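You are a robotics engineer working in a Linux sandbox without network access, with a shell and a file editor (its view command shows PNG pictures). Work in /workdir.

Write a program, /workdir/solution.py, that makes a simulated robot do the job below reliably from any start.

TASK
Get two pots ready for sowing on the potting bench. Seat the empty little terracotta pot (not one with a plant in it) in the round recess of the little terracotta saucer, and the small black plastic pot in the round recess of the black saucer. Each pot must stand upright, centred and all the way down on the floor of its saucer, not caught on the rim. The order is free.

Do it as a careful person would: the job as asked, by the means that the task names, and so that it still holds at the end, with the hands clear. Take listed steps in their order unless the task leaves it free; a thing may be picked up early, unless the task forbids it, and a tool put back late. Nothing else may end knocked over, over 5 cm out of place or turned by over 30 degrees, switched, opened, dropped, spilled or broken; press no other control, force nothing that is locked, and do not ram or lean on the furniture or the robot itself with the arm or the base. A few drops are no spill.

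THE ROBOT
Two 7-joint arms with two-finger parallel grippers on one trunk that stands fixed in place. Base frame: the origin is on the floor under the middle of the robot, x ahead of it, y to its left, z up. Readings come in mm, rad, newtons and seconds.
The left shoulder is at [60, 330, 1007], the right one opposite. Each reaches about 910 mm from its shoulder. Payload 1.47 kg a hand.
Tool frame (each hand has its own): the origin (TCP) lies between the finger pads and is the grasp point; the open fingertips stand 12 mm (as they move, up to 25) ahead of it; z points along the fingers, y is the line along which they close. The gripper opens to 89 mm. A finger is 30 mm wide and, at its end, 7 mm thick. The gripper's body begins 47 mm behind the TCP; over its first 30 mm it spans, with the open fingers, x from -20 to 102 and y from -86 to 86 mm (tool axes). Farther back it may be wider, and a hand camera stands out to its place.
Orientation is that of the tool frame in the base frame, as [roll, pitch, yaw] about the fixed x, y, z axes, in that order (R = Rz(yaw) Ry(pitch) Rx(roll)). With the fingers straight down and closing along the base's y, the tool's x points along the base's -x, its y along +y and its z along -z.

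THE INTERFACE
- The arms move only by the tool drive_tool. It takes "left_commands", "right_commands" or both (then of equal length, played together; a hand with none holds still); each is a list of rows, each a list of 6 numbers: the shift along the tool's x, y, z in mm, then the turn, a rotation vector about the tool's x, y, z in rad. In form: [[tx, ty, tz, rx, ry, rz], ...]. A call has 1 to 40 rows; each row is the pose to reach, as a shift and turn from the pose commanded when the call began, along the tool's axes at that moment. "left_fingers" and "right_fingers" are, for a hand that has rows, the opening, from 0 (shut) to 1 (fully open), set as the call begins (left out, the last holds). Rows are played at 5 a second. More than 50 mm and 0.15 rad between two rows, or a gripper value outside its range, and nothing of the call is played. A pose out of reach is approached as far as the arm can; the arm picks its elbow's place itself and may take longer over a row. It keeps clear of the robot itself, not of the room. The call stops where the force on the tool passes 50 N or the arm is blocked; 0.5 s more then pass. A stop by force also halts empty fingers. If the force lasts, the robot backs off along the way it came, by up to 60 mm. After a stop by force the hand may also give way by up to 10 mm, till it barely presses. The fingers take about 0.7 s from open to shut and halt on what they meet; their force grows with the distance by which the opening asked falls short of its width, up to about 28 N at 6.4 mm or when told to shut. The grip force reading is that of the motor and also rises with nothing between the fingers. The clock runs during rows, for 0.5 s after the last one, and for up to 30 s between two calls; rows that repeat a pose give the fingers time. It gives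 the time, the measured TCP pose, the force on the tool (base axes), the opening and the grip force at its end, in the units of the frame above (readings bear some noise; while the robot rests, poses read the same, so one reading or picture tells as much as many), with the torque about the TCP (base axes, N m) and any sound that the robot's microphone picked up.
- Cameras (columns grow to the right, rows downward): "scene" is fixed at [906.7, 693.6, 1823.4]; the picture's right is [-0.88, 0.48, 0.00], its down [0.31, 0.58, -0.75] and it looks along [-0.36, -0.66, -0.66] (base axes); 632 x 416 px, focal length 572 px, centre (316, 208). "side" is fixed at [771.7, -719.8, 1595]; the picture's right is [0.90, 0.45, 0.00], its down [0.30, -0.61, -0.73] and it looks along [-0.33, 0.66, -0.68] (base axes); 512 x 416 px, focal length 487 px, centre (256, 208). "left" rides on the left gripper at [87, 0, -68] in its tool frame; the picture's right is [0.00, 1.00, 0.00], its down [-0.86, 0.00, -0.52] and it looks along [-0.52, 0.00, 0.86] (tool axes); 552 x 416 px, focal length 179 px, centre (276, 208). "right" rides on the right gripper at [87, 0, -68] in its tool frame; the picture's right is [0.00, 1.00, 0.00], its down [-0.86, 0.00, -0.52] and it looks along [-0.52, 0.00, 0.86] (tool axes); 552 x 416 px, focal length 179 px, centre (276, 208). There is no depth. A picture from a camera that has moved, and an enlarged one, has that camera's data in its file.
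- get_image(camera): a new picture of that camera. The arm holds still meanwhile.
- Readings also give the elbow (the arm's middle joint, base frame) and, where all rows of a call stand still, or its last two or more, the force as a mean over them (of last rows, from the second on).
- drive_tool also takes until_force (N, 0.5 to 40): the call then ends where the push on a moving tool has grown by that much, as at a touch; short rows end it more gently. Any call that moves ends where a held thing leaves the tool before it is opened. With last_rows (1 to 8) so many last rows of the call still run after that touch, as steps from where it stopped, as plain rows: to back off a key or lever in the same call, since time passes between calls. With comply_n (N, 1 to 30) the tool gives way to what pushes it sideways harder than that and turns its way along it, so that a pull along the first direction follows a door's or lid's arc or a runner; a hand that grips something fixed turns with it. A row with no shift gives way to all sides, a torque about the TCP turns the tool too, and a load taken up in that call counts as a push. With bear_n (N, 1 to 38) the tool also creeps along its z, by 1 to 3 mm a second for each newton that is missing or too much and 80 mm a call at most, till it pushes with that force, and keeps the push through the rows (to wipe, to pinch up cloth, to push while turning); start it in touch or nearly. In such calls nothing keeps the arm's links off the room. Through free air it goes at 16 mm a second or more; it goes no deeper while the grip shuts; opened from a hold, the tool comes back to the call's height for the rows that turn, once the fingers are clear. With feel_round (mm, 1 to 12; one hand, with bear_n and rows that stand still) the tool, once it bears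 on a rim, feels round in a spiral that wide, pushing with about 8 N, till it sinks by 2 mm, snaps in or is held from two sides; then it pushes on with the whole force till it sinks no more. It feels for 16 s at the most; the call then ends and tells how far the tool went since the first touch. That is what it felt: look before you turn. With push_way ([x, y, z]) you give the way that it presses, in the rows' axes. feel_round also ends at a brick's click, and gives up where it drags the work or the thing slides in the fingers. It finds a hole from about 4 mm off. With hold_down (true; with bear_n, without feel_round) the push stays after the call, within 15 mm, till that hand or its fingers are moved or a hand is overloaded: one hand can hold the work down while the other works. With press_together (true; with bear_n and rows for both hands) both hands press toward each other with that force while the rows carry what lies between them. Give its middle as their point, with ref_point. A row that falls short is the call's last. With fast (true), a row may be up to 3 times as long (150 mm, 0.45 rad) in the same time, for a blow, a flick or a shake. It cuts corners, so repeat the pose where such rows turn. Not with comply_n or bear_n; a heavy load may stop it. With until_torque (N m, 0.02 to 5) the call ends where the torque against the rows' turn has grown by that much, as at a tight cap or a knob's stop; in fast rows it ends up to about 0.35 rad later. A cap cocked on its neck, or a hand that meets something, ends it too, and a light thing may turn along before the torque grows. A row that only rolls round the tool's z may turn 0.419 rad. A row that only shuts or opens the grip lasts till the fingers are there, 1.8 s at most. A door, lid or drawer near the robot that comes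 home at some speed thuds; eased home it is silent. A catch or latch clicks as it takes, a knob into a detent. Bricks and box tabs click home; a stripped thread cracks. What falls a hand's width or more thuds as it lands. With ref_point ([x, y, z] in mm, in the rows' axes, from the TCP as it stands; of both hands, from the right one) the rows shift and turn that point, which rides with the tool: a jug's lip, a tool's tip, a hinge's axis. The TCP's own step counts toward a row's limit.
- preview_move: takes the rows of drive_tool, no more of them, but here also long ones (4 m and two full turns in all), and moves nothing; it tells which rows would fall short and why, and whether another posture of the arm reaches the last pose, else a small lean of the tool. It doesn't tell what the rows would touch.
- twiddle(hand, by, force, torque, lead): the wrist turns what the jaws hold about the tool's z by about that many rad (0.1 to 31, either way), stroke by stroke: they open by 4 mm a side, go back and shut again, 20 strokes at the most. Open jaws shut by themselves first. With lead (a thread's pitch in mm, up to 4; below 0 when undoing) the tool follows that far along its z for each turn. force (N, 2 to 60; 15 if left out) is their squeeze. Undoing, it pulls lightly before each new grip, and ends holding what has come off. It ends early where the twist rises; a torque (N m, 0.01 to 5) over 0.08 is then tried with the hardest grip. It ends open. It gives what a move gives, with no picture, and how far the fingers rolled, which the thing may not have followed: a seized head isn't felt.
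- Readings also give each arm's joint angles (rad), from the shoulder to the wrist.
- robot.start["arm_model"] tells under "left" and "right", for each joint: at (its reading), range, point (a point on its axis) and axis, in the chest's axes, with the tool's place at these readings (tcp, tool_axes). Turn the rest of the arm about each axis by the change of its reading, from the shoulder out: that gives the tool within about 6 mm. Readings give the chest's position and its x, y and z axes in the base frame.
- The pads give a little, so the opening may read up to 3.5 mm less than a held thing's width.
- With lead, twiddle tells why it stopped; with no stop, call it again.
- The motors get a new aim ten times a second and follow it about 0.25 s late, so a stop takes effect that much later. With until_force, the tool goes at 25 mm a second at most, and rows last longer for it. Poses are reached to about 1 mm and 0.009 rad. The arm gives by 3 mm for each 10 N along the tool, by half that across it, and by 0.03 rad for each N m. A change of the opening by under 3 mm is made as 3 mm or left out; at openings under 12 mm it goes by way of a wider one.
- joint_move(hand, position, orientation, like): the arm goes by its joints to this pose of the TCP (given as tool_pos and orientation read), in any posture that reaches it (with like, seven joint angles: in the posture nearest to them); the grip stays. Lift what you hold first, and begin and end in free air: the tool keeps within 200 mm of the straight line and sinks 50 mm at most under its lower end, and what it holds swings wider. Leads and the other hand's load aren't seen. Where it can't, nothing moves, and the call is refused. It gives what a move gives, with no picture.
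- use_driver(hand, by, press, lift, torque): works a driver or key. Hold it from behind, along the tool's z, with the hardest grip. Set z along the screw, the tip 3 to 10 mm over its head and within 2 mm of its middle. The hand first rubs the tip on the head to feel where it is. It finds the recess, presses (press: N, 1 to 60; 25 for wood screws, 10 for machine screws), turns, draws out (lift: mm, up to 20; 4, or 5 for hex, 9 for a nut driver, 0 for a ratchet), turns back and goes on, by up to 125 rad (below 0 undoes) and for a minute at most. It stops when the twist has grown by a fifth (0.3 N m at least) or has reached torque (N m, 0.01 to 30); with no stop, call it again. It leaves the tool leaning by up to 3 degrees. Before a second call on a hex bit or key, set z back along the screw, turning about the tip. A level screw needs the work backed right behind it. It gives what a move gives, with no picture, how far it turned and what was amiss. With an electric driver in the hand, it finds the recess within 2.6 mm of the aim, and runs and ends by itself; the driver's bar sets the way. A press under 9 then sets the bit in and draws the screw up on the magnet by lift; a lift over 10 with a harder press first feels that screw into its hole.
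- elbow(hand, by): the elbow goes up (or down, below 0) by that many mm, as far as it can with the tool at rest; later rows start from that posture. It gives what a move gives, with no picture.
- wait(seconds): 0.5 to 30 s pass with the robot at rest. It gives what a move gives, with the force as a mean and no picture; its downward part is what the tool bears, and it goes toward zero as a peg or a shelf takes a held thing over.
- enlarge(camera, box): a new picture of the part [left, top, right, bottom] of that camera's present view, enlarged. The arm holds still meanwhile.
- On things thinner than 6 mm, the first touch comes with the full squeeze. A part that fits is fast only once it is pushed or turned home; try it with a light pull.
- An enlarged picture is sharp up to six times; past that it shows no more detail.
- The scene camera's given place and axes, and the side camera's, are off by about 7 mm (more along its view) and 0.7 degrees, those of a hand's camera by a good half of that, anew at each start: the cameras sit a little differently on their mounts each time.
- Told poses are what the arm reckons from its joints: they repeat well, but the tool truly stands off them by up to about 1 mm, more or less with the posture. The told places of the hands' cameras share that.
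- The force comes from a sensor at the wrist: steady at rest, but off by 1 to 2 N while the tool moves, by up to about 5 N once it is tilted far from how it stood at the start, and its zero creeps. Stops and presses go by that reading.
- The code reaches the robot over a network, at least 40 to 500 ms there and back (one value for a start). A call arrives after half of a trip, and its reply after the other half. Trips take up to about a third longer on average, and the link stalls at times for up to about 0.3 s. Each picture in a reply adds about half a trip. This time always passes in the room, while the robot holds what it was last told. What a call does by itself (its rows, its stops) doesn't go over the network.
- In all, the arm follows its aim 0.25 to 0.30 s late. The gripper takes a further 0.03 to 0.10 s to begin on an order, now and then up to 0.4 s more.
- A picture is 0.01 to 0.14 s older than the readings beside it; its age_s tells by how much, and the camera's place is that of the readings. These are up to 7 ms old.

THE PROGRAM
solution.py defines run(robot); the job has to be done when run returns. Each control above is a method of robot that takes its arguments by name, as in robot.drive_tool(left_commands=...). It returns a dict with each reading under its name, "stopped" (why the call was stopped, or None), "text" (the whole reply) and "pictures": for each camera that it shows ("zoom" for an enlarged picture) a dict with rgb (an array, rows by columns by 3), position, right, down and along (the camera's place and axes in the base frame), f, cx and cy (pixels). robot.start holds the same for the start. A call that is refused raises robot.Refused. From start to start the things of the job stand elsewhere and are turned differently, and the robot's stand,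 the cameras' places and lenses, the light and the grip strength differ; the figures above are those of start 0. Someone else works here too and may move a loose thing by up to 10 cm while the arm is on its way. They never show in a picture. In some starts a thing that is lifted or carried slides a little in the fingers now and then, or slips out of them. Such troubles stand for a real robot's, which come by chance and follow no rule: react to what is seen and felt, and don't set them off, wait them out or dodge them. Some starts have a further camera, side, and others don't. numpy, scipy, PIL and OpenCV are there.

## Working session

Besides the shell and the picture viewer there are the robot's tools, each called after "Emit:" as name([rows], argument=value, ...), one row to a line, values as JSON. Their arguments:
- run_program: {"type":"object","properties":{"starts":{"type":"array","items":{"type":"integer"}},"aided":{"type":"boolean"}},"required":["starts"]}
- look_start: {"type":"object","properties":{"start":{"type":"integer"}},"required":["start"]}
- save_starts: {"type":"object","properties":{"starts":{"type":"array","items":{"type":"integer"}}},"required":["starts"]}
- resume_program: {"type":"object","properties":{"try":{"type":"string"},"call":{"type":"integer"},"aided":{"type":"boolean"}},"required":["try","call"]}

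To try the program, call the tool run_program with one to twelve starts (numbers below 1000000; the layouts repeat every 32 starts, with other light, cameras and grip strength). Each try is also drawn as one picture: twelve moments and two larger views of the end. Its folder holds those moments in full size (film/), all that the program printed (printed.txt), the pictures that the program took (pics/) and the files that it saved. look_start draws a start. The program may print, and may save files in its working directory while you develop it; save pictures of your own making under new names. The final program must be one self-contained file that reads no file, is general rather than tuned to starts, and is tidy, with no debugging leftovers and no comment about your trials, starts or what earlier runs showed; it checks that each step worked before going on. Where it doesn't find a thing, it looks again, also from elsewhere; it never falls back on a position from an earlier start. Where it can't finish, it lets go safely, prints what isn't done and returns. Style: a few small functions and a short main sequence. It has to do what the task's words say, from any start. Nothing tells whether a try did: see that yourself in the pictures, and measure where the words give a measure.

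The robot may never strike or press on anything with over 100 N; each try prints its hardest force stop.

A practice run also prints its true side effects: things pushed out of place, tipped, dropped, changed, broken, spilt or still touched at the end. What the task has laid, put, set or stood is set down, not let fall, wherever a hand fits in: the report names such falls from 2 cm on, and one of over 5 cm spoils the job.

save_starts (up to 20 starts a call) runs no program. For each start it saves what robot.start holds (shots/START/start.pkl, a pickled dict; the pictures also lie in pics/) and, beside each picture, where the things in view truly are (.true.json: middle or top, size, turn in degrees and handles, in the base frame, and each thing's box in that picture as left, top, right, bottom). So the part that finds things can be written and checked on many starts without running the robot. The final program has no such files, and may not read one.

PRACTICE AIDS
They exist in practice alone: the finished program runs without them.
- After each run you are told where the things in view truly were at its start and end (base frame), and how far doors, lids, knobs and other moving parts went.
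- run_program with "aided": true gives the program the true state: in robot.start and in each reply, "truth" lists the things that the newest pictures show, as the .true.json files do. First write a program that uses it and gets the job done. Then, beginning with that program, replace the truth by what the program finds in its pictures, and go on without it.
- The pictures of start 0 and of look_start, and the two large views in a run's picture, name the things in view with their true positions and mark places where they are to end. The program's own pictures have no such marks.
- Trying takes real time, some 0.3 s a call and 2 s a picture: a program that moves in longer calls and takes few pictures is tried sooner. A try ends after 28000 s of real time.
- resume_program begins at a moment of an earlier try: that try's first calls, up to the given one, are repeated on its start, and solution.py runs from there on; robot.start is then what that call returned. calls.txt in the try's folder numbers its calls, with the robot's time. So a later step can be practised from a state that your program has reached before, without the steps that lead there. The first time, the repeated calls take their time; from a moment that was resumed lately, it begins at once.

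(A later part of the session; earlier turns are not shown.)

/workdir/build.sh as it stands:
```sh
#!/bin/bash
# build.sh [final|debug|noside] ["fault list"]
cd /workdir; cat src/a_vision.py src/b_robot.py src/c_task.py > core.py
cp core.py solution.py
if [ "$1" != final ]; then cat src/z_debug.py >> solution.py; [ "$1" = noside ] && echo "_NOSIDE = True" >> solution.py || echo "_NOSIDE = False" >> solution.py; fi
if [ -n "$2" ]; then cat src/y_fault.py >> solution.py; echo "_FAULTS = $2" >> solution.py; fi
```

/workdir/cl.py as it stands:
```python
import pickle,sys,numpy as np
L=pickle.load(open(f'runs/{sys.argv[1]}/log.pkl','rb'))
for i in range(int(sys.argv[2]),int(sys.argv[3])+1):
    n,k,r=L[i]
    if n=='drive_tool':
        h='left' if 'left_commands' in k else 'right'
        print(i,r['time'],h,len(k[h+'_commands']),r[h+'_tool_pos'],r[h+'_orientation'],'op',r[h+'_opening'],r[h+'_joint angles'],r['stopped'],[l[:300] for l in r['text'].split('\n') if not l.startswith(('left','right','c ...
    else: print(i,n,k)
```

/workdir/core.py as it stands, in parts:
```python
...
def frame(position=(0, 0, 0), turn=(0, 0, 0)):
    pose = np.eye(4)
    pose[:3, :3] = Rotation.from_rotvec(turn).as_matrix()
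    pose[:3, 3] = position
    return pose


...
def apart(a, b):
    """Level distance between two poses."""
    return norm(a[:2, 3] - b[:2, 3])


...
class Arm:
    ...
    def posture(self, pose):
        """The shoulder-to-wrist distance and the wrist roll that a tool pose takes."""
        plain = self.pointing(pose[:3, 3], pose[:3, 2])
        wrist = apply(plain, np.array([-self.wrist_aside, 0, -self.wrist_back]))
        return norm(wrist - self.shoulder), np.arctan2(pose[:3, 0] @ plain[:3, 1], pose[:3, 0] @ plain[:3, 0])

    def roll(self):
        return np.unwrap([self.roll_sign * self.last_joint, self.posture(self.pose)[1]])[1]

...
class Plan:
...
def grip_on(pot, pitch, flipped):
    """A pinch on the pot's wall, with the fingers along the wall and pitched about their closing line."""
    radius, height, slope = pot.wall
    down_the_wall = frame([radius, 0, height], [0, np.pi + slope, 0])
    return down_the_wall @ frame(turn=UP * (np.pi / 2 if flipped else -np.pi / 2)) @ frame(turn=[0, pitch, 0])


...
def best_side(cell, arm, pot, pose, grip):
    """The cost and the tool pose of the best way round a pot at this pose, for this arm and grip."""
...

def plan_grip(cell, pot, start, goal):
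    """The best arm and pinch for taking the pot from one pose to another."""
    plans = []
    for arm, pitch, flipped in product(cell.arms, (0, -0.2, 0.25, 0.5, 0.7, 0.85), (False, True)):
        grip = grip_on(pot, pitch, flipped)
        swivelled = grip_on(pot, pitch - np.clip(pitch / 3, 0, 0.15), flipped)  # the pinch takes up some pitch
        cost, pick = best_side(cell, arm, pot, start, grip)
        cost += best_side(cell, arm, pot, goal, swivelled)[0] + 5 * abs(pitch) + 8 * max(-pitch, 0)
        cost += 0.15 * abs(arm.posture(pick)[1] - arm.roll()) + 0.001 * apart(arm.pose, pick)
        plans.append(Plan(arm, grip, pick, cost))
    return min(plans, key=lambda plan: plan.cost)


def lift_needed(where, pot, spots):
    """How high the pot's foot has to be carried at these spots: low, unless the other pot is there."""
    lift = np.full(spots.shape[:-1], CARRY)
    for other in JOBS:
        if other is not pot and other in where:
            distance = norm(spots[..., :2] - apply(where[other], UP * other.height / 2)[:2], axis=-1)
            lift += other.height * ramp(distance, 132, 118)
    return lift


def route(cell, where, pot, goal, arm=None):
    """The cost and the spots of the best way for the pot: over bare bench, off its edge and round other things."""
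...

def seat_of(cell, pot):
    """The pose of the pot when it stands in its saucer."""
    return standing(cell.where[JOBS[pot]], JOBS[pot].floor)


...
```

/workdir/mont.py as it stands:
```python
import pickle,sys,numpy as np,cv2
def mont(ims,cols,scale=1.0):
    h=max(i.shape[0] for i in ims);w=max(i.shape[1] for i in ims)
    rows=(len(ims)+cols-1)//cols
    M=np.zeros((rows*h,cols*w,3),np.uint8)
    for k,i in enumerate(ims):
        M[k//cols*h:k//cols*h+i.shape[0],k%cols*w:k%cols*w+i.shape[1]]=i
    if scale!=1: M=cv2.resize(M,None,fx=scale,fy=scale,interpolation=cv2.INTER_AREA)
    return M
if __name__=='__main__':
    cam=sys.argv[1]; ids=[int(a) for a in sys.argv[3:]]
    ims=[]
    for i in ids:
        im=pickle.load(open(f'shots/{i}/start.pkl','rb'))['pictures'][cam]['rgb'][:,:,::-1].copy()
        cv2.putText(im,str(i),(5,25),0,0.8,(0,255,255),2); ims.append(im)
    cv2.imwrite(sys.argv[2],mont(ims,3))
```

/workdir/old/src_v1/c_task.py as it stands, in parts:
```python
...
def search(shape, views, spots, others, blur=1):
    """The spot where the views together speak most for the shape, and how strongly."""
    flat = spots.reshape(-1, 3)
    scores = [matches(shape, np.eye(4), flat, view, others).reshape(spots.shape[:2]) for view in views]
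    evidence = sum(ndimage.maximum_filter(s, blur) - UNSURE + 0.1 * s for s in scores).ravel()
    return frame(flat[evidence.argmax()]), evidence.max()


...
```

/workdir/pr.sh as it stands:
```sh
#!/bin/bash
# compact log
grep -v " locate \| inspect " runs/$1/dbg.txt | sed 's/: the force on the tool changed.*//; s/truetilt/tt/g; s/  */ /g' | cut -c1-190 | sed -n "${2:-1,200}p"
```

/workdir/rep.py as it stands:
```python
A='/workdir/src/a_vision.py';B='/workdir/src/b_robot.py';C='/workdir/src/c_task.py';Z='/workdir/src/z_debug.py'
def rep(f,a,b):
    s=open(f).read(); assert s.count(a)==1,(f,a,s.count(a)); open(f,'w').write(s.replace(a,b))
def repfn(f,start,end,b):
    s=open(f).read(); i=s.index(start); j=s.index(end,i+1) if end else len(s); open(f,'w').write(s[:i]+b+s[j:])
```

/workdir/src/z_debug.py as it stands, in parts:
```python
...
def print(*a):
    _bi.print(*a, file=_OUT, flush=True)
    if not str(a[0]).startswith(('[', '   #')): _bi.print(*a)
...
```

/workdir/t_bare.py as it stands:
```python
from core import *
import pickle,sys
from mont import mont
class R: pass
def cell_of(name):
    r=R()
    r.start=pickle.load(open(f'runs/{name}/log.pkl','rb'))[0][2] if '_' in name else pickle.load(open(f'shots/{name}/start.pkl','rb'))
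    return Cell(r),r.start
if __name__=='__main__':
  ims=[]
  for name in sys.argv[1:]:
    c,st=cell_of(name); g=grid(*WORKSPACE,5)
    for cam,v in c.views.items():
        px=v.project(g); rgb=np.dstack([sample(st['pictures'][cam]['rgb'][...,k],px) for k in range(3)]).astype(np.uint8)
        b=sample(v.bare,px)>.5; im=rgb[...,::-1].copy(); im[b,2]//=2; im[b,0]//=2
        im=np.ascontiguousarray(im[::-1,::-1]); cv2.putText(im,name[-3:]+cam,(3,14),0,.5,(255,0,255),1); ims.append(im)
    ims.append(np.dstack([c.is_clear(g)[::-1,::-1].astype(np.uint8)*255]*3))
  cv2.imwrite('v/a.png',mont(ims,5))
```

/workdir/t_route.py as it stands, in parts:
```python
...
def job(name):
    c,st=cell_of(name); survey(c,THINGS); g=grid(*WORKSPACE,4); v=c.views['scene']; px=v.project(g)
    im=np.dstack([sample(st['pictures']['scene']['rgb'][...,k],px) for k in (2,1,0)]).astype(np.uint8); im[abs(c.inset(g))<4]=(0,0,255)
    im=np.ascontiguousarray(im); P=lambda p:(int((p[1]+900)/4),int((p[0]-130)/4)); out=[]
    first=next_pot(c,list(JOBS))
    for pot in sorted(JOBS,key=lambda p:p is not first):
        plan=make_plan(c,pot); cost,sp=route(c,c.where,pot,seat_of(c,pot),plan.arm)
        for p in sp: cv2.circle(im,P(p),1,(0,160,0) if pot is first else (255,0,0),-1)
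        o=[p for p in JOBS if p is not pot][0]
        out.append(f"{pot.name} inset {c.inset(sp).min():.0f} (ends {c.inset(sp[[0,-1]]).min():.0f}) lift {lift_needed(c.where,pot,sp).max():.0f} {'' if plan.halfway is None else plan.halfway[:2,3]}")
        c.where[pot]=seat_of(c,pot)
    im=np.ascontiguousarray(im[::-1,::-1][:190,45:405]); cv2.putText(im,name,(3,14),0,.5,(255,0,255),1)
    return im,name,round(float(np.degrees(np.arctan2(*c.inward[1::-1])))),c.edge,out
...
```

Emit:
run_program(starts=[73,75,78,99,101,103,106,111,112,113,115,116], aided=true)

```text
start 73: the program ran to its end; ended at 218 s after 160 calls; force stops 0; side effects: none; picture: runs/013_start73/film.png
truly, at the start (base frame, mm): little clay pot middle [532.0, 234.0, 930.0], turned 75.0 degrees; clay saucer top [779.0, -301.0, 886.0], turned 49.0 degrees; small plastic plant pot middle [717.0, -27.0, 928.0], turned 20.0 degrees; black saucer top [528.0, 4.0, 884.0], turned 9.0 degrees; scrubbing brush middle [599.0, 603.0, 922.0], turned -70.0 degrees; black saucer middle [528.0, 4.0, 890.0], turned 9.0 degrees; white measuring bowl middle [600.0, 390.0, 906.0], turned 0.0 degrees
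truly, at the end (base frame, mm): little clay pot middle [780.0, -301.0, 936.0], turned 41.0 degrees; clay saucer top [779.0, -301.0, 886.0], turned 49.0 degrees; small plastic plant pot middle [527.0, 5.0, 932.0], turned 18.0 degrees; black saucer top [527.0, 5.0, 884.0], turned 9.0 degrees; scrubbing brush middle [599.0, 603.0, 922.0], turned -70.0 degrees; white measuring bowl middle [600.0, 390.0, 906.0], turned 0.0 degrees
truly, parts that move: right potting bench drawer slides from 0 (shut) to 385 (open) mm: 0 at the start, 0 to 0 on the way, 0 at the end; left potting bench drawer slides from 0 (shut) to 385 (open) mm: 0 at the start, 0 to 0 on the way, 0 at the end; plant food pump slides from 0 (shut) to 13 (open) mm: -0 at the start, -0 to -0 on the way, -0 at the end
Looking again: the black pot is not in front of the fingers
FAULT ('short', 100) black pot
Looking again: injected short 88 mm before the goal
FAULT ('drop', 150) black pot
Looking again: the black pot could not be measured
Looking again: the right arm did not get there: out of reach
The clay pot is seated in the clay saucer.
The black pot is seated in the black saucer.

start 75: the program ran to its end; ended at 181 s after 105 calls; force stops 0; side effects: none; picture: runs/013_start75/film.png
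truly, at the start (base frame, mm): little clay pot middle [568.0, 153.0, 930.0], turned -112.0 degrees; clay saucer top [636.0, -346.0, 886.0], turned 1.0 degrees; small plastic plant pot middle [700.0, -185.0, 928.0], turned 174.0 degrees; black saucer top [694.0, -47.0, 884.0], turned 14.0 degrees; black saucer middle [694.0, -47.0, 890.0], turned 14.0 degrees
truly, at the end (base frame, mm): little clay pot middle [635.0, -345.0, 936.0], turned -159.0 degrees; clay saucer top [636.0, -346.0, 886.0], turned 1.0 degrees; small plastic plant pot middle [696.0, -44.0, 932.0], turned -145.0 degrees; black saucer top [695.0, -46.0, 884.0], turned 14.0 degrees
truly, parts that move: right potting bench drawer slides from 0 (shut) to 385 (open) mm: 0 at the start, 0 to 0 on the way, 0 at the end; left potting bench drawer slides from 0 (shut) to 385 (open) mm: 0 at the start, 0 to 0 on the way, 0 at the end; plant food pump slides from 0 (shut) to 13 (open) mm: -0 at the start, -0 to -0 on the way, -0 at the end
FAULT ('drop', 45) black pot
Looking again: injected drop 43 mm before the goal
FAULT ('drop', 60) black pot
The clay pot is seated in the clay saucer.
The black pot is seated in the black saucer.

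start 78: the program ran to its end; ended at 413 s after 215 calls; force stops 0; side effects: none; picture: runs/013_start78/film.png
truly, at the start (base frame, mm): little clay pot middle [582.0, 132.0, 930.0], turned 94.0 degrees; clay saucer top [534.0, -442.0, 886.0], turned 96.0 degrees; small plastic plant pot middle [714.0, -113.0, 928.0], turned -142.0 degrees; black saucer top [544.0, -194.0, 884.0], turned -79.0 degrees; scrubbing brush middle [599.0, 503.0, 922.0], turned -70.0 degrees; black saucer middle [544.0, -194.0, 890.0], turned -79.0 degrees; white measuring bowl middle [600.0, 290.0, 906.0], turned 0.0 degrees
truly, at the end (base frame, mm): little clay pot middle [597.0, -321.0, 930.0], turned 61.0 degrees; clay saucer top [534.0, -442.0, 886.0], turned 96.0 degrees; small plastic plant pot middle [465.0, -366.0, 928.0], turned 136.0 degrees; black saucer top [544.0, -194.0, 884.0], turned -79.0 degrees; little clay saucer middle [534.0, -442.0, 890.0], turned 96.0 degrees; scrubbing brush middle [599.0, 503.0, 922.0], turned -70.0 degrees
truly, parts that move: plant food pump slides from 0 (shut) to 13 (open) mm: -0 at the start, -0 to -0 on the way, -0 at the end; left potting bench drawer slides from 0 (shut) to 385 (open) mm: 0 at the start, 0 to 0 on the way, 0 at the end; right potting bench drawer slides from 0 (shut) to 385 (open) mm: 0 at the start, 0 to 0 on the way, 0 at the end
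FAULT ('drop', 45) black pot
Looking again: injected drop 36 mm before the goal
FAULT ('short', 100) black pot
The black pot was not found.
Looking again: the right arm did not get there: stopped in row 5 (right hand): the force on the tool changed by as much as was asked; the commanded pose now lies on the row's line, as far along as the tool got
The black pot was not found.
Looking again: the right arm did not get there: stopped in row 18 (right hand): the force on the tool changed by as much as was asked; the commanded pose now lies on the row's line, as far along as the tool got
The black pot was not found.
Looking again: the right arm did not get there: stopped in row 18 (right hand): the force on the tool changed by as much as was asked; the commanded pose now lies on the row's line, as far along as the tool got
The clay pot is NOT seated in the clay saucer.
The black pot is NOT seated in the black saucer.

start 99: the program ran to its end; ended at 142 s after 112 calls; force stops 0; side effects: none; picture: runs/013_start99/film.png
truly, at the start (base frame, mm): little clay pot middle [546.0, 69.0, 930.0], turned 114.0 degrees; clay saucer top [672.0, -314.0, 886.0], turned -26.0 degrees; small plastic plant pot middle [763.0, -45.0, 928.0], turned -72.0 degrees; black saucer top [574.0, -122.0, 884.0], turned 55.0 degrees; scrubbing brush middle [599.0, 553.0, 922.0], turned -70.0 degrees; black saucer middle [574.0, -122.0, 890.0], turned 55.0 degrees; white measuring bowl middle [600.0, 340.0, 906.0], turned 0.0 degrees; little clay saucer middle [672.0, -314.0, 890.0], turned -26.0 degrees
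truly, at the end (base frame, mm): little clay pot middle [673.0, -314.0, 936.0], turned 68.0 degrees; clay saucer top [672.0, -314.0, 886.0], turned -26.0 degrees; small plastic plant pot middle [574.0, -121.0, 932.0], turned -73.0 degrees; black saucer top [574.0, -122.0, 884.0], turned 56.0 degrees; scrubbing brush middle [599.0, 553.0, 922.0], turned -70.0 degrees
truly, parts that move: plant food pump slides from 0 (shut) to 13 (open) mm: -0 at the start, -0 to -0 on the way, -0 at the end; left potting bench drawer slides from 0 (shut) to 385 (open) mm: 0 at the start, 0 to 0 on the way, 0 at the end; right potting bench drawer slides from 0 (shut) to 385 (open) mm: 0 at the start, 0 to 0 on the way, 0 at the end
FAULT ('drop', 45) black pot
Looking again: injected drop 36 mm before the goal
FAULT ('drop', 30) black pot
The clay pot is seated in the clay saucer.
The black pot is seated in the black saucer.

start 101: the program ran to its end; ended at 157 s after 110 calls; force stops 0; side effects: none; picture: runs/013_start101/film.png
truly, at the start (base frame, mm): little clay pot middle [522.0, 177.0, 930.0], turned -116.0 degrees; clay saucer top [576.0, -350.0, 886.0], turned 67.0 degrees; small plastic plant pot middle [764.0, -106.0, 928.0], turned 31.0 degrees; black saucer top [526.0, -149.0, 884.0], turned -10.0 degrees; scrubbing brush middle [599.0, 553.0, 922.0], turned -70.0 degrees; black saucer middle [526.0, -149.0, 890.0], turned -10.0 degrees; white measuring bowl middle [600.0, 340.0, 906.0], turned 0.0 degrees; little clay saucer middle [576.0, -350.0, 890.0], turned 67.0 degrees
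truly, at the end (base frame, mm): little clay pot middle [577.0, -350.0, 936.0], turned -161.0 degrees; clay saucer top [576.0, -350.0, 886.0], turned 67.0 degrees; small plastic plant pot middle [526.0, -150.0, 932.0], turned 79.0 degrees; black saucer top [526.0, -149.0, 884.0], turned -10.0 degrees; scrubbing brush middle [599.0, 553.0, 922.0], turned -70.0 degrees; little clay saucer middle [576.0, -350.0, 890.0], turned 67.0 degrees
truly, parts that move: plant food pump slides from 0 (shut) to 13 (open) mm: -0 at the start, -0 to -0 on the way, -0 at the end; right potting bench drawer slides from 0 (shut) to 385 (open) mm: 0 at the start, 0 to 0 on the way, 0 at the end; left potting bench drawer slides from 0 (shut) to 385 (open) mm: 0 at the start, 0 to 0 on the way, 0 at the end
FAULT ('drop', 30) black pot
Looking again: injected drop 22 mm before the goal
FAULT saucer 90 black pot
The clay pot is seated in the clay saucer.
The black pot is seated in the black saucer.

start 103: the program ran to its end; ended at 211 s after 150 calls; force stops 0; side effects: none; picture: runs/013_start103/film.png
truly, at the start (base frame, mm): little clay pot middle [719.0, 149.0, 930.0], turned 151.0 degrees; clay saucer top [744.0, -360.0, 886.0], turned -69.0 degrees; small plastic plant pot middle [665.0, -163.0, 928.0], turned -71.0 degrees; black saucer top [703.0, -22.0, 884.0], turned -176.0 degrees; scrubbing brush middle [599.0, 553.0, 922.0], turned -70.0 degrees; white measuring bowl middle [600.0, 340.0, 906.0], turned 0.0 degrees
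truly, at the end (base frame, mm): little clay pot middle [745.0, -359.0, 936.0], turned 97.0 degrees; clay saucer top [744.0, -360.0, 886.0], turned -69.0 degrees; small plastic plant pot middle [704.0, -22.0, 932.0], turned -57.0 degrees; black saucer top [703.0, -22.0, 884.0], turned -176.0 degrees; scrubbing brush middle [599.0, 553.0, 922.0], turned -70.0 degrees
truly, parts that move: left potting bench drawer slides from 0 (shut) to 385 (open) mm: 0 at the start, 0 to 0 on the way, 0 at the end; plant food pump slides from 0 (shut) to 13 (open) mm: -0 at the start, -0 to -0 on the way, -0 at the end; right potting bench drawer slides from 0 (shut) to 385 (open) mm: 0 at the start, 0 to 0 on the way, 0 at the end
FAULT ('short', 100) clay pot
Looking again: injected short 95 mm before the goal
FAULT ('drop', 60) clay pot
Looking again: injected drop 51 mm before the goal
The clay pot is seated in the clay saucer.
The black pot is seated in the black saucer.

start 106: the program ran to its end; ended at 169 s after 131 calls; force stops 0; side effects: none; picture: runs/013_start106/film.png
truly, at the start (base frame, mm): little clay pot middle [556.0, 147.0, 930.0], turned 110.0 degrees; clay saucer top [547.0, -339.0, 886.0], turned 127.0 degrees; small plastic plant pot middle [811.0, -247.0, 928.0], turned 83.0 degrees; black saucer top [561.0, -138.0, 884.0], turned 23.0 degrees; black saucer middle [561.0, -138.0, 890.0], turned 23.0 degrees; little clay saucer middle [547.0, -339.0, 890.0], turned 127.0 degrees; white measuring bowl middle [600.0, 340.0, 906.0], turned 0.0 degrees
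truly, at the end (base frame, mm): little clay pot middle [547.0, -339.0, 936.0], turned 42.0 degrees; clay saucer top [547.0, -339.0, 886.0], turned 127.0 degrees; small plastic plant pot middle [560.0, -138.0, 932.0], turned 121.0 degrees; black saucer top [561.0, -138.0, 884.0], turned 23.0 degrees; scrubbing brush middle [599.0, 553.0, 922.0], turned -70.0 degrees; little clay saucer middle [547.0, -339.0, 890.0], turned 127.0 degrees
truly, parts that move: left potting bench drawer slides from 0 (shut) to 385 (open) mm: 0 at the start, 0 to 0 on the way, 0 at the end; plant food pump slides from 0 (shut) to 13 (open) mm: -0 at the start, -0 to -0 on the way, -0 at the end; right potting bench drawer slides from 0 (shut) to 385 (open) mm: 0 at the start, 0 to 0 on the way, 0 at the end
FAULT saucer 90 clay pot
FAULT ('drop', 30) clay pot
Looking again: injected drop 27 mm before the goal
Looking again: the black pot is not in front of the fingers
The clay pot is seated in the clay saucer.
The black pot is seated in the black saucer.

start 111: the program ran to its end; ended at 155 s after 120 calls; force stops 0; side effects: none; picture: runs/013_start111/film.png
truly, at the start (base frame, mm): little clay pot middle [594.0, 167.0, 930.0], turned -22.0 degrees; clay saucer top [560.0, -279.0, 886.0], turned -61.0 degrees; small plastic plant pot middle [758.0, -287.0, 928.0], turned -75.0 degrees; black saucer top [609.0, -100.0, 884.0], turned 116.0 degrees; black saucer middle [609.0, -100.0, 890.0], turned 116.0 degrees; little clay saucer middle [560.0, -279.0, 890.0], turned -61.0 degrees; white measuring bowl middle [600.0, 340.0, 906.0], turned 0.0 degrees
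truly, at the end (base frame, mm): little clay pot middle [561.0, -278.0, 936.0], turned -110.0 degrees; clay saucer top [560.0, -278.0, 886.0], turned -62.0 degrees; small plastic plant pot middle [610.0, -100.0, 932.0], turned -15.0 degrees; black saucer top [609.0, -100.0, 884.0], turned 115.0 degrees; scrubbing brush middle [599.0, 553.0, 922.0], turned -70.0 degrees
truly, parts that move: left potting bench drawer slides from 0 (shut) to 385 (open) mm: 0 at the start, 0 to 0 on the way, 0 at the end; plant food pump slides from 0 (shut) to 13 (open) mm: -0 at the start, -0 to -0 on the way, -0 at the end; right potting bench drawer slides from 0 (shut) to 385 (open) mm: 0 at the start, 0 to 0 on the way, 0 at the end
FAULT ('drop', 60) clay pot
Looking again: injected drop 54 mm before the goal
FAULT saucer 90 clay pot
The clay pot is seated in the clay saucer.
The black pot is seated in the black saucer.

start 112: the program ran to its end; ended at 260 s after 167 calls; force stops 0; side effects: none; picture: runs/013_start112/film.png
truly, at the start (base frame, mm): little clay pot middle [518.0, 130.0, 930.0], turned -91.0 degrees; clay saucer top [711.0, -338.0, 886.0], turned -172.0 degrees; small plastic plant pot middle [712.0, 20.0, 928.0], turned 2.0 degrees; black saucer top [553.0, -67.0, 884.0], turned -67.0 degrees; black saucer middle [553.0, -67.0, 890.0], turned -67.0 degrees; white measuring bowl middle [600.0, 340.0, 906.0], turned 0.0 degrees
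truly, at the end (base frame, mm): little clay pot middle [711.0, -339.0, 936.0], turned -154.0 degrees; clay saucer top [711.0, -338.0, 886.0], turned -172.0 degrees; black saucer top [553.0, -67.0, 884.0], turned -67.0 degrees; scrubbing brush middle [599.0, 553.0, 922.0], turned -70.0 degrees
truly, parts that move: plant food pump slides from 0 (shut) to 13 (open) mm: -0 at the start, -0 to -0 on the way, -0 at the end; left potting bench drawer slides from 0 (shut) to 385 (open) mm: 0 at the start, 0 to 0 on the way, 0 at the end; right potting bench drawer slides from 0 (shut) to 385 (open) mm: 0 at the start, 0 to 0 on the way, 0 at the end
FAULT ('drop', 30) black pot
Looking again: injected drop 27 mm before the goal
FAULT ('short', 100) black pot
The black pot was not found.
Looking again: the clay pot is not in front of the fingers
The black pot was not found.
The black pot was not found.
The clay pot is seated in the clay saucer.
The black pot is NOT seated in the black saucer.

start 113: the program ran to its end; ended at 244 s after 161 calls; force stops 0; side effects: none; picture: runs/013_start113/film.png
truly, at the start (base frame, mm): little clay pot middle [565.0, 173.0, 930.0], turned 42.0 degrees; clay saucer top [577.0, -155.0, 886.0], turned -155.0 degrees; small plastic plant pot middle [773.0, -133.0, 928.0], turned 4.0 degrees; black saucer top [547.0, 5.0, 884.0], turned -107.0 degrees; little clay saucer middle [577.0, -155.0, 890.0], turned -155.0 degrees; black saucer middle [547.0, 5.0, 890.0], turned -107.0 degrees
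truly, at the end (base frame, mm): little clay pot middle [572.0, -159.0, 936.0], turned 12.0 degrees; clay saucer top [572.0, -160.0, 886.0], turned -156.0 degrees; small plastic plant pot middle [685.0, -172.0, 927.0], turned 136.0 degrees; black saucer top [547.0, 5.0, 884.0], turned -107.0 degrees; scrubbing brush middle [599.0, 603.0, 922.0], turned -70.0 degrees; white measuring bowl middle [600.0, 390.0, 906.0], turned 0.0 degrees
truly, parts that move: right potting bench drawer slides from 0 (shut) to 385 (open) mm: 0 at the start, 0 to 0 on the way, 0 at the end; left potting bench drawer slides from 0 (shut) to 385 (open) mm: 0 at the start, 0 to 0 on the way, 0 at the end
FAULT ('drop', 45) black pot
Looking again: injected drop 36 mm before the goal
FAULT ('short', 100) black pot
The black pot was not found.
The black pot was not found.
The black pot was not found.
The clay pot is seated in the clay saucer.
The black pot is NOT seated in the black saucer.

start 115: the program ran to its end; ended at 156 s after 139 calls; force stops 0; side effects: none; picture: runs/013_start115/film.png
truly, at the start (base frame, mm): little clay pot middle [640.0, 159.0, 930.0], turned -29.0 degrees; clay saucer top [606.0, -220.0, 886.0], turned -41.0 degrees; small plastic plant pot middle [821.0, -288.0, 928.0], turned -14.0 degrees; black saucer top [537.0, -62.0, 884.0], turned -93.0 degrees; scrubbing brush middle [599.0, 553.0, 922.0], turned -70.0 degrees; white measuring bowl middle [600.0, 340.0, 906.0], turned 0.0 degrees; black saucer middle [537.0, -62.0, 890.0], turned -93.0 degrees; little clay saucer middle [606.0, -220.0, 890.0], turned -41.0 degrees
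truly, at the end (base frame, mm): little clay pot middle [606.0, -219.0, 936.0], turned -41.0 degrees; clay saucer top [606.0, -220.0, 886.0], turned -41.0 degrees; small plastic plant pot middle [537.0, -62.0, 932.0], turned -4.0 degrees; black saucer top [537.0, -62.0, 884.0], turned -93.0 degrees; scrubbing brush middle [599.0, 553.0, 922.0], turned -70.0 degrees
truly, parts that move: left potting bench drawer slides from 0 (shut) to 385 (open) mm: 0 at the start, 0 to 0 on the way, 0 at the end; plant food pump slides from 0 (shut) to 13 (open) mm: -0 at the start, -0 to -0 on the way, -0 at the end; right potting bench drawer slides from 0 (shut) to 385 (open) mm: 0 at the start, 0 to 0 on the way, 0 at the end
FAULT ('short', 100) clay pot
Looking again: injected short 93 mm before the goal
FAULT ('drop', 150) clay pot
Looking again: injected drop 141 mm before the goal
The clay pot is seated in the clay saucer.
The black pot is seated in the black saucer.

start 116: the program ran to its end; ended at 183 s after 115 calls; force stops 0; side effects: none; picture: runs/013_start116/film.png
truly, at the start (base frame, mm): little clay pot middle [633.0, 30.0, 930.0], turned -159.0 degrees; clay saucer top [608.0, -413.0, 886.0], turned -153.0 degrees; small plastic plant pot middle [787.0, -365.0, 928.0], turned -94.0 degrees; black saucer top [658.0, -159.0, 884.0], turned -173.0 degrees; scrubbing brush middle [599.0, 503.0, 922.0], turned -70.0 degrees; white measuring bowl middle [600.0, 290.0, 906.0], turned 0.0 degrees; little clay saucer middle [608.0, -413.0, 890.0], turned -153.0 degrees; black saucer middle [658.0, -159.0, 890.0], turned -173.0 degrees; red cup of grit middle [790.0, 370.0, 935.0], turned 0.0 degrees
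truly, at the end (base frame, mm): little clay pot middle [608.0, -411.0, 936.0], turned -175.0 degrees; clay saucer top [608.0, -413.0, 886.0], turned -153.0 degrees; small plastic plant pot middle [659.0, -161.0, 932.0], turned -58.0 degrees; black saucer top [658.0, -159.0, 884.0], turned -173.0 degrees; scrubbing brush middle [599.0, 503.0, 922.0], turned -70.0 degrees; little clay saucer middle [608.0, -413.0, 890.0], turned -153.0 degrees
truly, parts that move: plant food pump slides from 0 (shut) to 13 (open) mm: -0 at the start, -0 to -0 on the way, -0 at the end; left potting bench drawer slides from 0 (shut) to 385 (open) mm: 0 at the start, 0 to 0 on the way, 0 at the end; right potting bench drawer slides from 0 (shut) to 385 (open) mm: 0 at the start, 0 to 0 on the way, 0 at the end
FAULT ('drop', 30) clay pot
Looking again: injected drop 23 mm before the goal
FAULT saucer 90 clay pot
The clay pot is seated in the clay saucer.
The black pot is seated in the black saucer.
```

```bash
cd /workdir && for s in 78 112 113; do echo == $s; ./pr.sh 013_start$s | grep -A9 -m1 FAULT | cut -c1-210; done; echo == 73;  ./pr.sh 013_start73 | grep -A16 "FAULT ('drop" | cut -c1-200; python cl.py 013_start113 16 36; cat show.py
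```

```text
== 78
FAULT ('drop', 45) black pot
 #19 35.2 right n4 [532.9, -205.4, 1012.0] F[0.2, 0.0, 0.0] op5.2 
Looking again: injected drop 36 mm before the goal
[23] measure black pot [ 577.9 -187.9 901.5] tilt 0.9 ERR [-1.4 0.9 1.5] tt 1 0.93
FAULT ('short', 100) black pot
 #25 44.5 right n40 [562.0, -220.6, 1011.2] F[0.3, 0.1, 0.6] op5.2 stopped in row 16 (right hand)
The black pot was not found.
[55] make_plan clay pot right direct True cost 1.1 posture [566.1 -1.6] pitch 0
[59] is_seated clay pot False off [ 46.1 573.1 -6. ]
[61] measure clay pot [583. 132.1 879.8] tilt 0.2 ERR [1. 0.3 0.3] tt 0 1.00
== 112
FAULT ('drop', 30) black pot
 #20 36.3 left n4 [537.0, -44.0, 1014.8] F[0.5, -0.4, -0.6] op5.0 
Looking again: injected drop 27 mm before the goal
[24] measure black pot [582.5 -71.3 900.4] tilt 0.3 ERR [ 0.3 -0.3 0.4] tt 0 0.95
FAULT ('short', 100) black pot
 #26 43.3 left n40 [554.8, -22.1, 1014.9] F[0.4, 0.0, 0.3] op5.0 stopped in row 17 (left hand)
The black pot was not found.
[56] make_plan clay pot right direct True cost 0.4 posture [521.7 -1.6] pitch 0
[60] is_seated clay pot False off [-199.9 464.1 -6.2]
[62] measure clay pot [518.3 130.8 879.8] tilt 0.0 ERR [-80.7 -32.1 0.3] tt 0 0.09
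== 113
FAULT ('drop', 45) black pot
 #20 38.0 right n4 [538.7, -13.3, 1010.8] F[-0.1, -0.2, 0.5] op5.2 
Looking again: injected drop 36 mm before the goal
[24] measure black pot [577.5 13.6 902.8] tilt 2.2 ERR [-4.1 1.4 1.8] tt 2 0.92
FAULT ('short', 100) black pot
 #26 44.6 right n40 [560.9, -22.1, 1010.5] F[0.0, -0.1, -0.2] op5.2 stopped in row 15 (right hand)
The black pot was not found.
[57] make_plan clay pot left direct True cost 1.0 posture [417.3 -1.6] pitch 0
[62] is_seated clay pot False off [-11.9 328. -5.7]
[64] measure clay pot [565.6 173.1 880.5] tilt 0.3 ERR [0.4 0.2 1. ] tt 0 1.00
== 73
FAULT ('drop', 150) black pot
 #38 57.6 right n4 [564.5, -50.2, 1013.2] F[-0.1, 0.3, 0.0] op5.2 
 #39 59.3 right n40 [564.9, -50.1, 1011.7] F[0.2, 0.3, 0.1] op5.2 stopped in row 5 (right hand)
[46] make_plan black pot right direct True cost 1.7 posture [581.6 1.5] pitch 0
Looking again: the black pot could not be measured
[55] make_plan clay pot right direct True cost 3.2 posture [601.2 1.4] pitch 0
[59] is_seated clay pot False off [-246.3 532.7 -6.1]
[61] measure clay pot [531.9 232.8 879.6] tilt 0.2 ERR [-0.2 -1.1 0.1] tt 0 0.95
[63] measure clay pot [531.6 232.9 879.5] tilt 0.1 ERR [-0.5 -1.1 -0. ] tt 0 0.96
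 #65 98.1 right n4 [509.0, 187.0, 974.5] F[0.2, 1.6, 1.8] op11.5 
[69] measure clay pot [529.1 227.4 912.8] tilt 2.2 ERR [-0.1 -0.8 -0.8] tt 2 1.00
Looking again: the right arm did not get there: out of reach
[74] measure clay pot [729.4 49.3 914.9] tilt 1.6 ERR [-0.6 -0.7 -0.6] tt 2 1.00
[78] measure clay pot [703.8 51.9 924.5] tilt 0.1 ERR [-0.2 -0.2 -1. ] tt 0 1.00
 #80 116.3 right n15 [664.9, 19.2, 975.3] F[0.2, 0.6, -1.3] op11.2 stopped in row 9 (right hand)
[89] make_plan clay pot right direct True cost 4.7 posture [554.5 -0.5] pitch -29
[93] is_seated clay pot False off [-77.9 352.2 -5.9]
16 enlarge {'camera': 'side', 'box': [4, 199, 164, 359]}
17 33.6 right 14 [538.6, -13.0, 1002.7] [3.016, -0.012, 2.065] op 10.0 [1.302, 0.328, -0.838, 1.672, 0.279, 1.131, -1.662] None []
18 35.2 right 4 [538.7, -13.0, 1002.7] [3.016, -0.012, 2.065] op 30.4 [1.302, 0.328, -0.836, 1.672, 0.279, 1.131, -1.662] None []
19 36.2 right 2 [538.5, -13.3, 1010.8] [3.016, -0.012, 2.065] op 30.4 [1.3, 0.321, -0.836, 1.655, 0.272, 1.154, -1.656] None []
20 38.0 right 4 [538.7, -13.3, 1010.8] [3.014, -0.009, 2.065] op 5.2 [1.302, 0.319, -0.838, 1.656, 0.267, 1.148, -1.653] None []
21 38.8 right 1 [538.6, -13.3, 1010.8] [3.014, -0.009, 2.065] op 5.2 [1.302, 0.319, -0.838, 1.656, 0.267, 1.148, -1.653] None []
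22 get_image {'camera': 'right'}
23 enlarge {'camera': 'scene', 'box': [247, 149, 402, 305]}
24 enlarge {'camera': 'side', 'box': [162, 174, 324, 336]}
25 41.0 right 5 [560.3, -21.9, 1023.9] [3.009, -0.005, 2.065] op 5.2 [1.227, 0.368, -0.822, 1.562, 0.297, 1.201, -1.7] None []
26 44.6 right 40 [560.9, -22.1, 1010.5] [3.007, -0.005, 2.065] op 5.2 [1.225, 0.37, -0.812, 1.597, 0.3, 1.161, -1.702] stopped in row 15 (right hand): the force on the tool changed by as much as was asked; the commanded pose now lies on the row's line, as far along as the tool got ["stopped in row 15 (right hand): the force on the tool changed by as much as was asked; the commanded pose now lies on the row's line, as far along as the tool got"]
27 46.4 right 4 [560.9, -22.1, 1010.5] [3.007, -0.005, 2.065] op 44.0 [1.225, 0.37, -0.812, 1.597, 0.3, 1.161, -1.702] None []
28 48.6 right 8 [553.3, -27.0, 1079.9] [3.007, -0.004, 2.065] op 44.0 [1.203, 0.323, -0.806, 1.445, 0.25, 1.337, -1.667] None []
29 57.2 right 40 [310.0, -499.0, 1207.8] [-3.051, 0.255, -2.019] op 88.8 [0.188, -0.682, -0.555, 1.847, -0.105, 1.759, 1.721] None []
30 58.0 right 1 [309.9, -500.0, 1207.6] [-3.053, 0.264, -2.02] op 88.8 [0.192, -0.679, -0.564, 1.843, -0.099, 1.763, 1.717] None []
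31 get_image {'camera': 'scene'}
32 get_image {'camera': 'side'}
33 get_image {'camera': 'left'}
34 get_image {'camera': 'right'}
35 65.2 left 26 [499.6, 129.6, 1156.6] [3.142, -0.003, -0.428] op 88.8 [0.112, 0.07, 0.335, 1.417, -0.023, 1.655, 0.017] None []
36 get_image {'camera': 'scene'}
import sys,pickle,cv2,numpy as np
from mont import mont
L=pickle.load(open(sys.argv[1]+'/log.pkl','rb')); ims=[]
for a in sys.argv[2:]:
    n,k,r=L[int(a)]; im=list(r['pictures'].values())[0]['rgb'][:,:,::-1].copy(); cv2.putText(im,a,(5,25),0,.8,(0,255,255),2); ims.append(im)
cv2.imwrite('v/a.png',mont(ims,3))
```

```bash
cd /workdir && python - <<'E'
import glob,re,numpy as np,pickle
for f in sorted(glob.glob('runs/0[01][0-9]_*/log.pkl')):
    run=f.split('/')[1]
    if run<'009': continue
    import os
    p=f'runs/{run}/dbg.txt' if os.path.exists(f'runs/{run}/dbg.txt') else f'runs/{run}/printed.txt'
    out=[];prev=None
    for l in open(p):
        if 'FAULT' in l and 'drop' in l: out.append('F'); prev=None
        if 'make_plan' in l: prev=None; kind=l.split('make_plan ')[1][0]
        if 'left the tool' in l and l.startswith('Look'): out.append('OUT')
        m=re.search(r'rim in tool \[(.*)\]',l)
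        if m:
            v=np.array(m.group(1).split(),float)
            if prev is None:
                ref=3.3 if kind=='c' else -1.2
                if v[2]-ref>3: out.append(f'{kind}L{v[2]-ref:.0f}')
            elif np.linalg.norm(v-prev)>3: out.append(f'{kind}C{np.linalg.norm(v-prev):.0f}')
            prev=v
    print(run[0:3]+run[9:].rjust(5),*out,end=' | ')
E
python cl.py 012_start64 14 19
```

```text
009    1 bL5 bC9 | 009   10 | 009   11 bC3 | 009   12 cL5 | 009   13 | 009   14 | 009   15 | 009   19 | 009    3 cC3 | 009    5 | 009    6 cC5 bL4 | 009    9 cC6 | 010   12 bC6 | 010   13 bC3 | 010   16 cL5 | 010   17 | 010   18 bL4 | 010   20 | 010   21 cC5 bL4 | 010   34 cC5 | 010   36 cL5 bC3 | 010   39 bL4 | 010   40 cC3 bC3 bL4 bC4 bL4 bL4 bC5 bL5 bL4 bL3 bL4 bL3 bL4 bL4 bC4 | 010   51 cL6 | 011  100 | 011 1001 | 011  104 | 011  200 | 011 2002 bC4 | 011  301 bC3 | 011 3013 | 011   36 | 011   40 cC6 | 011  419 cC8 | 011 5003 | 011   51 | 012   64 OUT F cL4 | 012   65 cL3 F F cL5 | 012   66 F bL4 | 012   67 F cL24 F cL24 | 012   69 | 012   70 cC3 | 012   71 F | 012   73 F | 012   74 F F | 012   75 F F | 012   78 F cL29 bL8 bC4 | 012   79 F cL18 cL3 | 013  101 F | 013  103 cC4 F cL25 | 013  106 F | 013  111 F cL21 cC29 | 013  112 bL4 F bL28 | 013  113 F bL19 | 013  115 F | 013  116 F cL25 | 013   73 F | 013   75 F bL24 F bL4 | 013   78 F bL22 cC4 cC4 | 013   99 F bL23 F bL11 | 14 22.4 right 4 [547.1, 81.9, 973.1] [2.967, 0.003, 2.096] op 44.4 [1.068, 0.482, -0.459, 1.478, 0.206, 1.058, -1.51] None []
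15 24.4 right 4 [547.3, 81.8, 973.3] [2.963, 0.002, 2.094] op 12.0 [1.07, 0.478, -0.461, 1.482, 0.206, 1.054, -1.508] None []
16 26.6 right 7 [547.2, 82.0, 1010.2] [2.965, 0.004, 2.096] op 0.0 [1.056, 0.466, -0.456, 1.393, 0.188, 1.155, -1.497] stopped in row 7 (right hand): the held thing left the tool; the commanded pose is now the measured one ['stopped in row 7 (right hand): the held thing left the tool; the commanded pose is now the measured one']
17 27.6 right 1 [547.2, 82.0, 1010.2] [2.967, 0.004, 2.096] op 0.0 [1.054, 0.466, -0.456, 1.391, 0.188, 1.157, -1.497] None []
18 29.6 right 4 [547.2, 82.0, 1010.2] [2.967, 0.004, 2.096] op 43.9 [1.054, 0.466, -0.456, 1.391, 0.188, 1.157, -1.497] None []
19 32.1 right 8 [536.8, 76.2, 1079.3] [2.967, 0.004, 2.096] op 43.9 [1.035, 0.429, -0.445, 1.241, 0.162, 1.337, -1.478] None []
```

```bash
cd /workdir && python - <<'E'
from rep import *
repfn(C,'def plan_grip(','def lift_needed(','')
rep(C,'def seat_of(','''def plan_grip(cell, pot, start, goal):
    """The best arm and pinch for taking the pot from one pose to another."""
    plans = []
    for arm in cell.arms:
        spots = route(cell, cell.where | {pot: start}, pot, goal, arm)[1]
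        farthest = frame(spots[norm(spots - arm.shoulder, axis=1).argmax()])
        for pitch, flipped in product((0, -0.2, 0.25, 0.5, 0.7, 0.85), (False, True)):
            grip = grip_on(pot, pitch, flipped)
            swivelled = grip_on(pot, pitch - np.clip(pitch / 3, 0, 0.15), flipped)  # the pinch takes up some pitch
            cost, pick = best_side(cell, arm, pot, start, grip)
            cost += best_side(cell, arm, pot, goal, swivelled)[0] + 5 * abs(pitch) + 8 * max(-pitch, 0)
            cost += 10 * (best_side(cell, arm, pot, farthest, swivelled)[0] >= 100)
            cost += 0.15 * abs(arm.posture(pick)[1] - arm.roll()) + 0.001 * apart(arm.pose, pick)
            plans.append(Plan(arm, grip, pick, cost))
    return min(plans, key=lambda plan: plan.cost)


def seat_of(''')
E
./build.sh debug; awk 'length>120{print FILENAME": "FNR}' core.py
sed -i 's/lift {lift_needed(c.where,pot,sp).max():.0f}/lift {lift_needed(c.where,pot,sp).max():.0f} {plan.arm.side[0]} p{np.degrees(np.arcsin(abs(plan.grip[1,2]))):.0f} c{plan.cost:.1f} far {norm((sp-plan.arm.shoulder)[:,:2],axis=1).max():.0f}/' t_route.py; time python t_route.py | sed 's/ (ends [0-9]*)//g; s/ lift 36//g'
```

```text
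0 0 456.0 ['clay pot inset 78 r p0 c0.2 far 629 ', 'black pot inset 204 r p0 c1.6 far 701 ']
1 45 462.0 ['clay pot inset 86 l p0 c1.8 far 648 ', 'black pot inset 63 l p0 c0.8 far 634 ']
2 1 462.0 ['black pot inset 231 r p0 c2.5 far 700 ', 'clay pot inset 95 r p0 c0.3 far 615 ']
3 0 462.0 ['black pot inset 124 r p29 c4.5 far 761 ', 'clay pot inset 94 r p0 c0.6 far 700 ']
4 0 462.0 ['clay pot inset 128 r p0 c2.2 far 740 ', 'black pot inset 324 r p49 c6.5 far 811 ']
5 0 456.0 ['black pot inset 80 r p14 c3.3 far 739 ', 'clay pot inset 70 r p0 c1.3 far 686 ']
6 0 462.0 ['clay pot inset 138 r p0 c2.0 far 698 ', 'black pot inset 74 r p0 c0.4 far 637 ']
7 -1 468.0 ['clay pot inset 255 r p40 c6.1 far 822 ', 'black pot inset 201 r p0 c1.6 far 709 ']
8 0 462.0 ['clay pot inset 74 r p29 c5.4 far 788 ', 'black pot inset 378 r p49 c6.8 far 809 ']
9 0 456.0 ['black pot inset 80 r p0 c1.9 far 713 ', 'clay pot inset 80 r p0 c3.6 far 735 ']
10 0 456.0 ['clay pot inset 90 r p0 c0.6 far 694 ', 'black pot inset 110 r p14 c3.9 far 749 ']
11 0 516.0 ['black pot inset 174 r p0 c1.9 far 687 ', 'clay pot inset 34 r p0 c0.9 far 706 ']
12 0 456.0 ['clay pot inset 100 r p0 c2.7 far 726 ', 'black pot inset 90 r p0 c2.5 far 715 ']
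13 45 462.0 ['clay pot inset 215 l p0 c0.7 far 576 ', 'black pot inset 75 l p29 c5.8 far 760 ']
14 0 456.0 ['black pot inset 90 r p0 c1.3 far 675 ', 'clay pot inset 80 r p0 c1.9 far 696 ']
15 0 462.0 ['black pot inset 148 r p0 c1.4 far 685 ', 'clay pot inset 104 r p0 c1.4 far 741 ']
16 0 456.0 ['black pot inset 100 l p0 c2.2 far 717 ', 'clay pot inset 70 r p0 c1.8 far 704 ']
17 0 468.0 ['clay pot inset 108 r p0 c1.0 far 716 ', 'black pot inset 88 r p14 c3.5 far 743 ']
18 0 462.0 ['clay pot inset 84 r p0 c1.1 far 569 ', 'black pot inset 268 r p0 c3.1 far 706 ']
19 0 462.0 ['black pot inset 84 r p14 c4.5 far 755 ', 'clay pot inset 140 r p14 c3.3 far 758 ']
20 0 462.0 ['clay pot inset 78 r p0 c0.9 far 666 ', 'black pot inset 188 r p0 c2.8 far 715 ']
21 0 462.0 ['clay pot inset 68 r p0 c2.0 far 717 ', 'black pot inset 178 r p0 c1.8 far 682 ']
real	0m39.894s
user	1m10.145s
sys	0m3.017s
```

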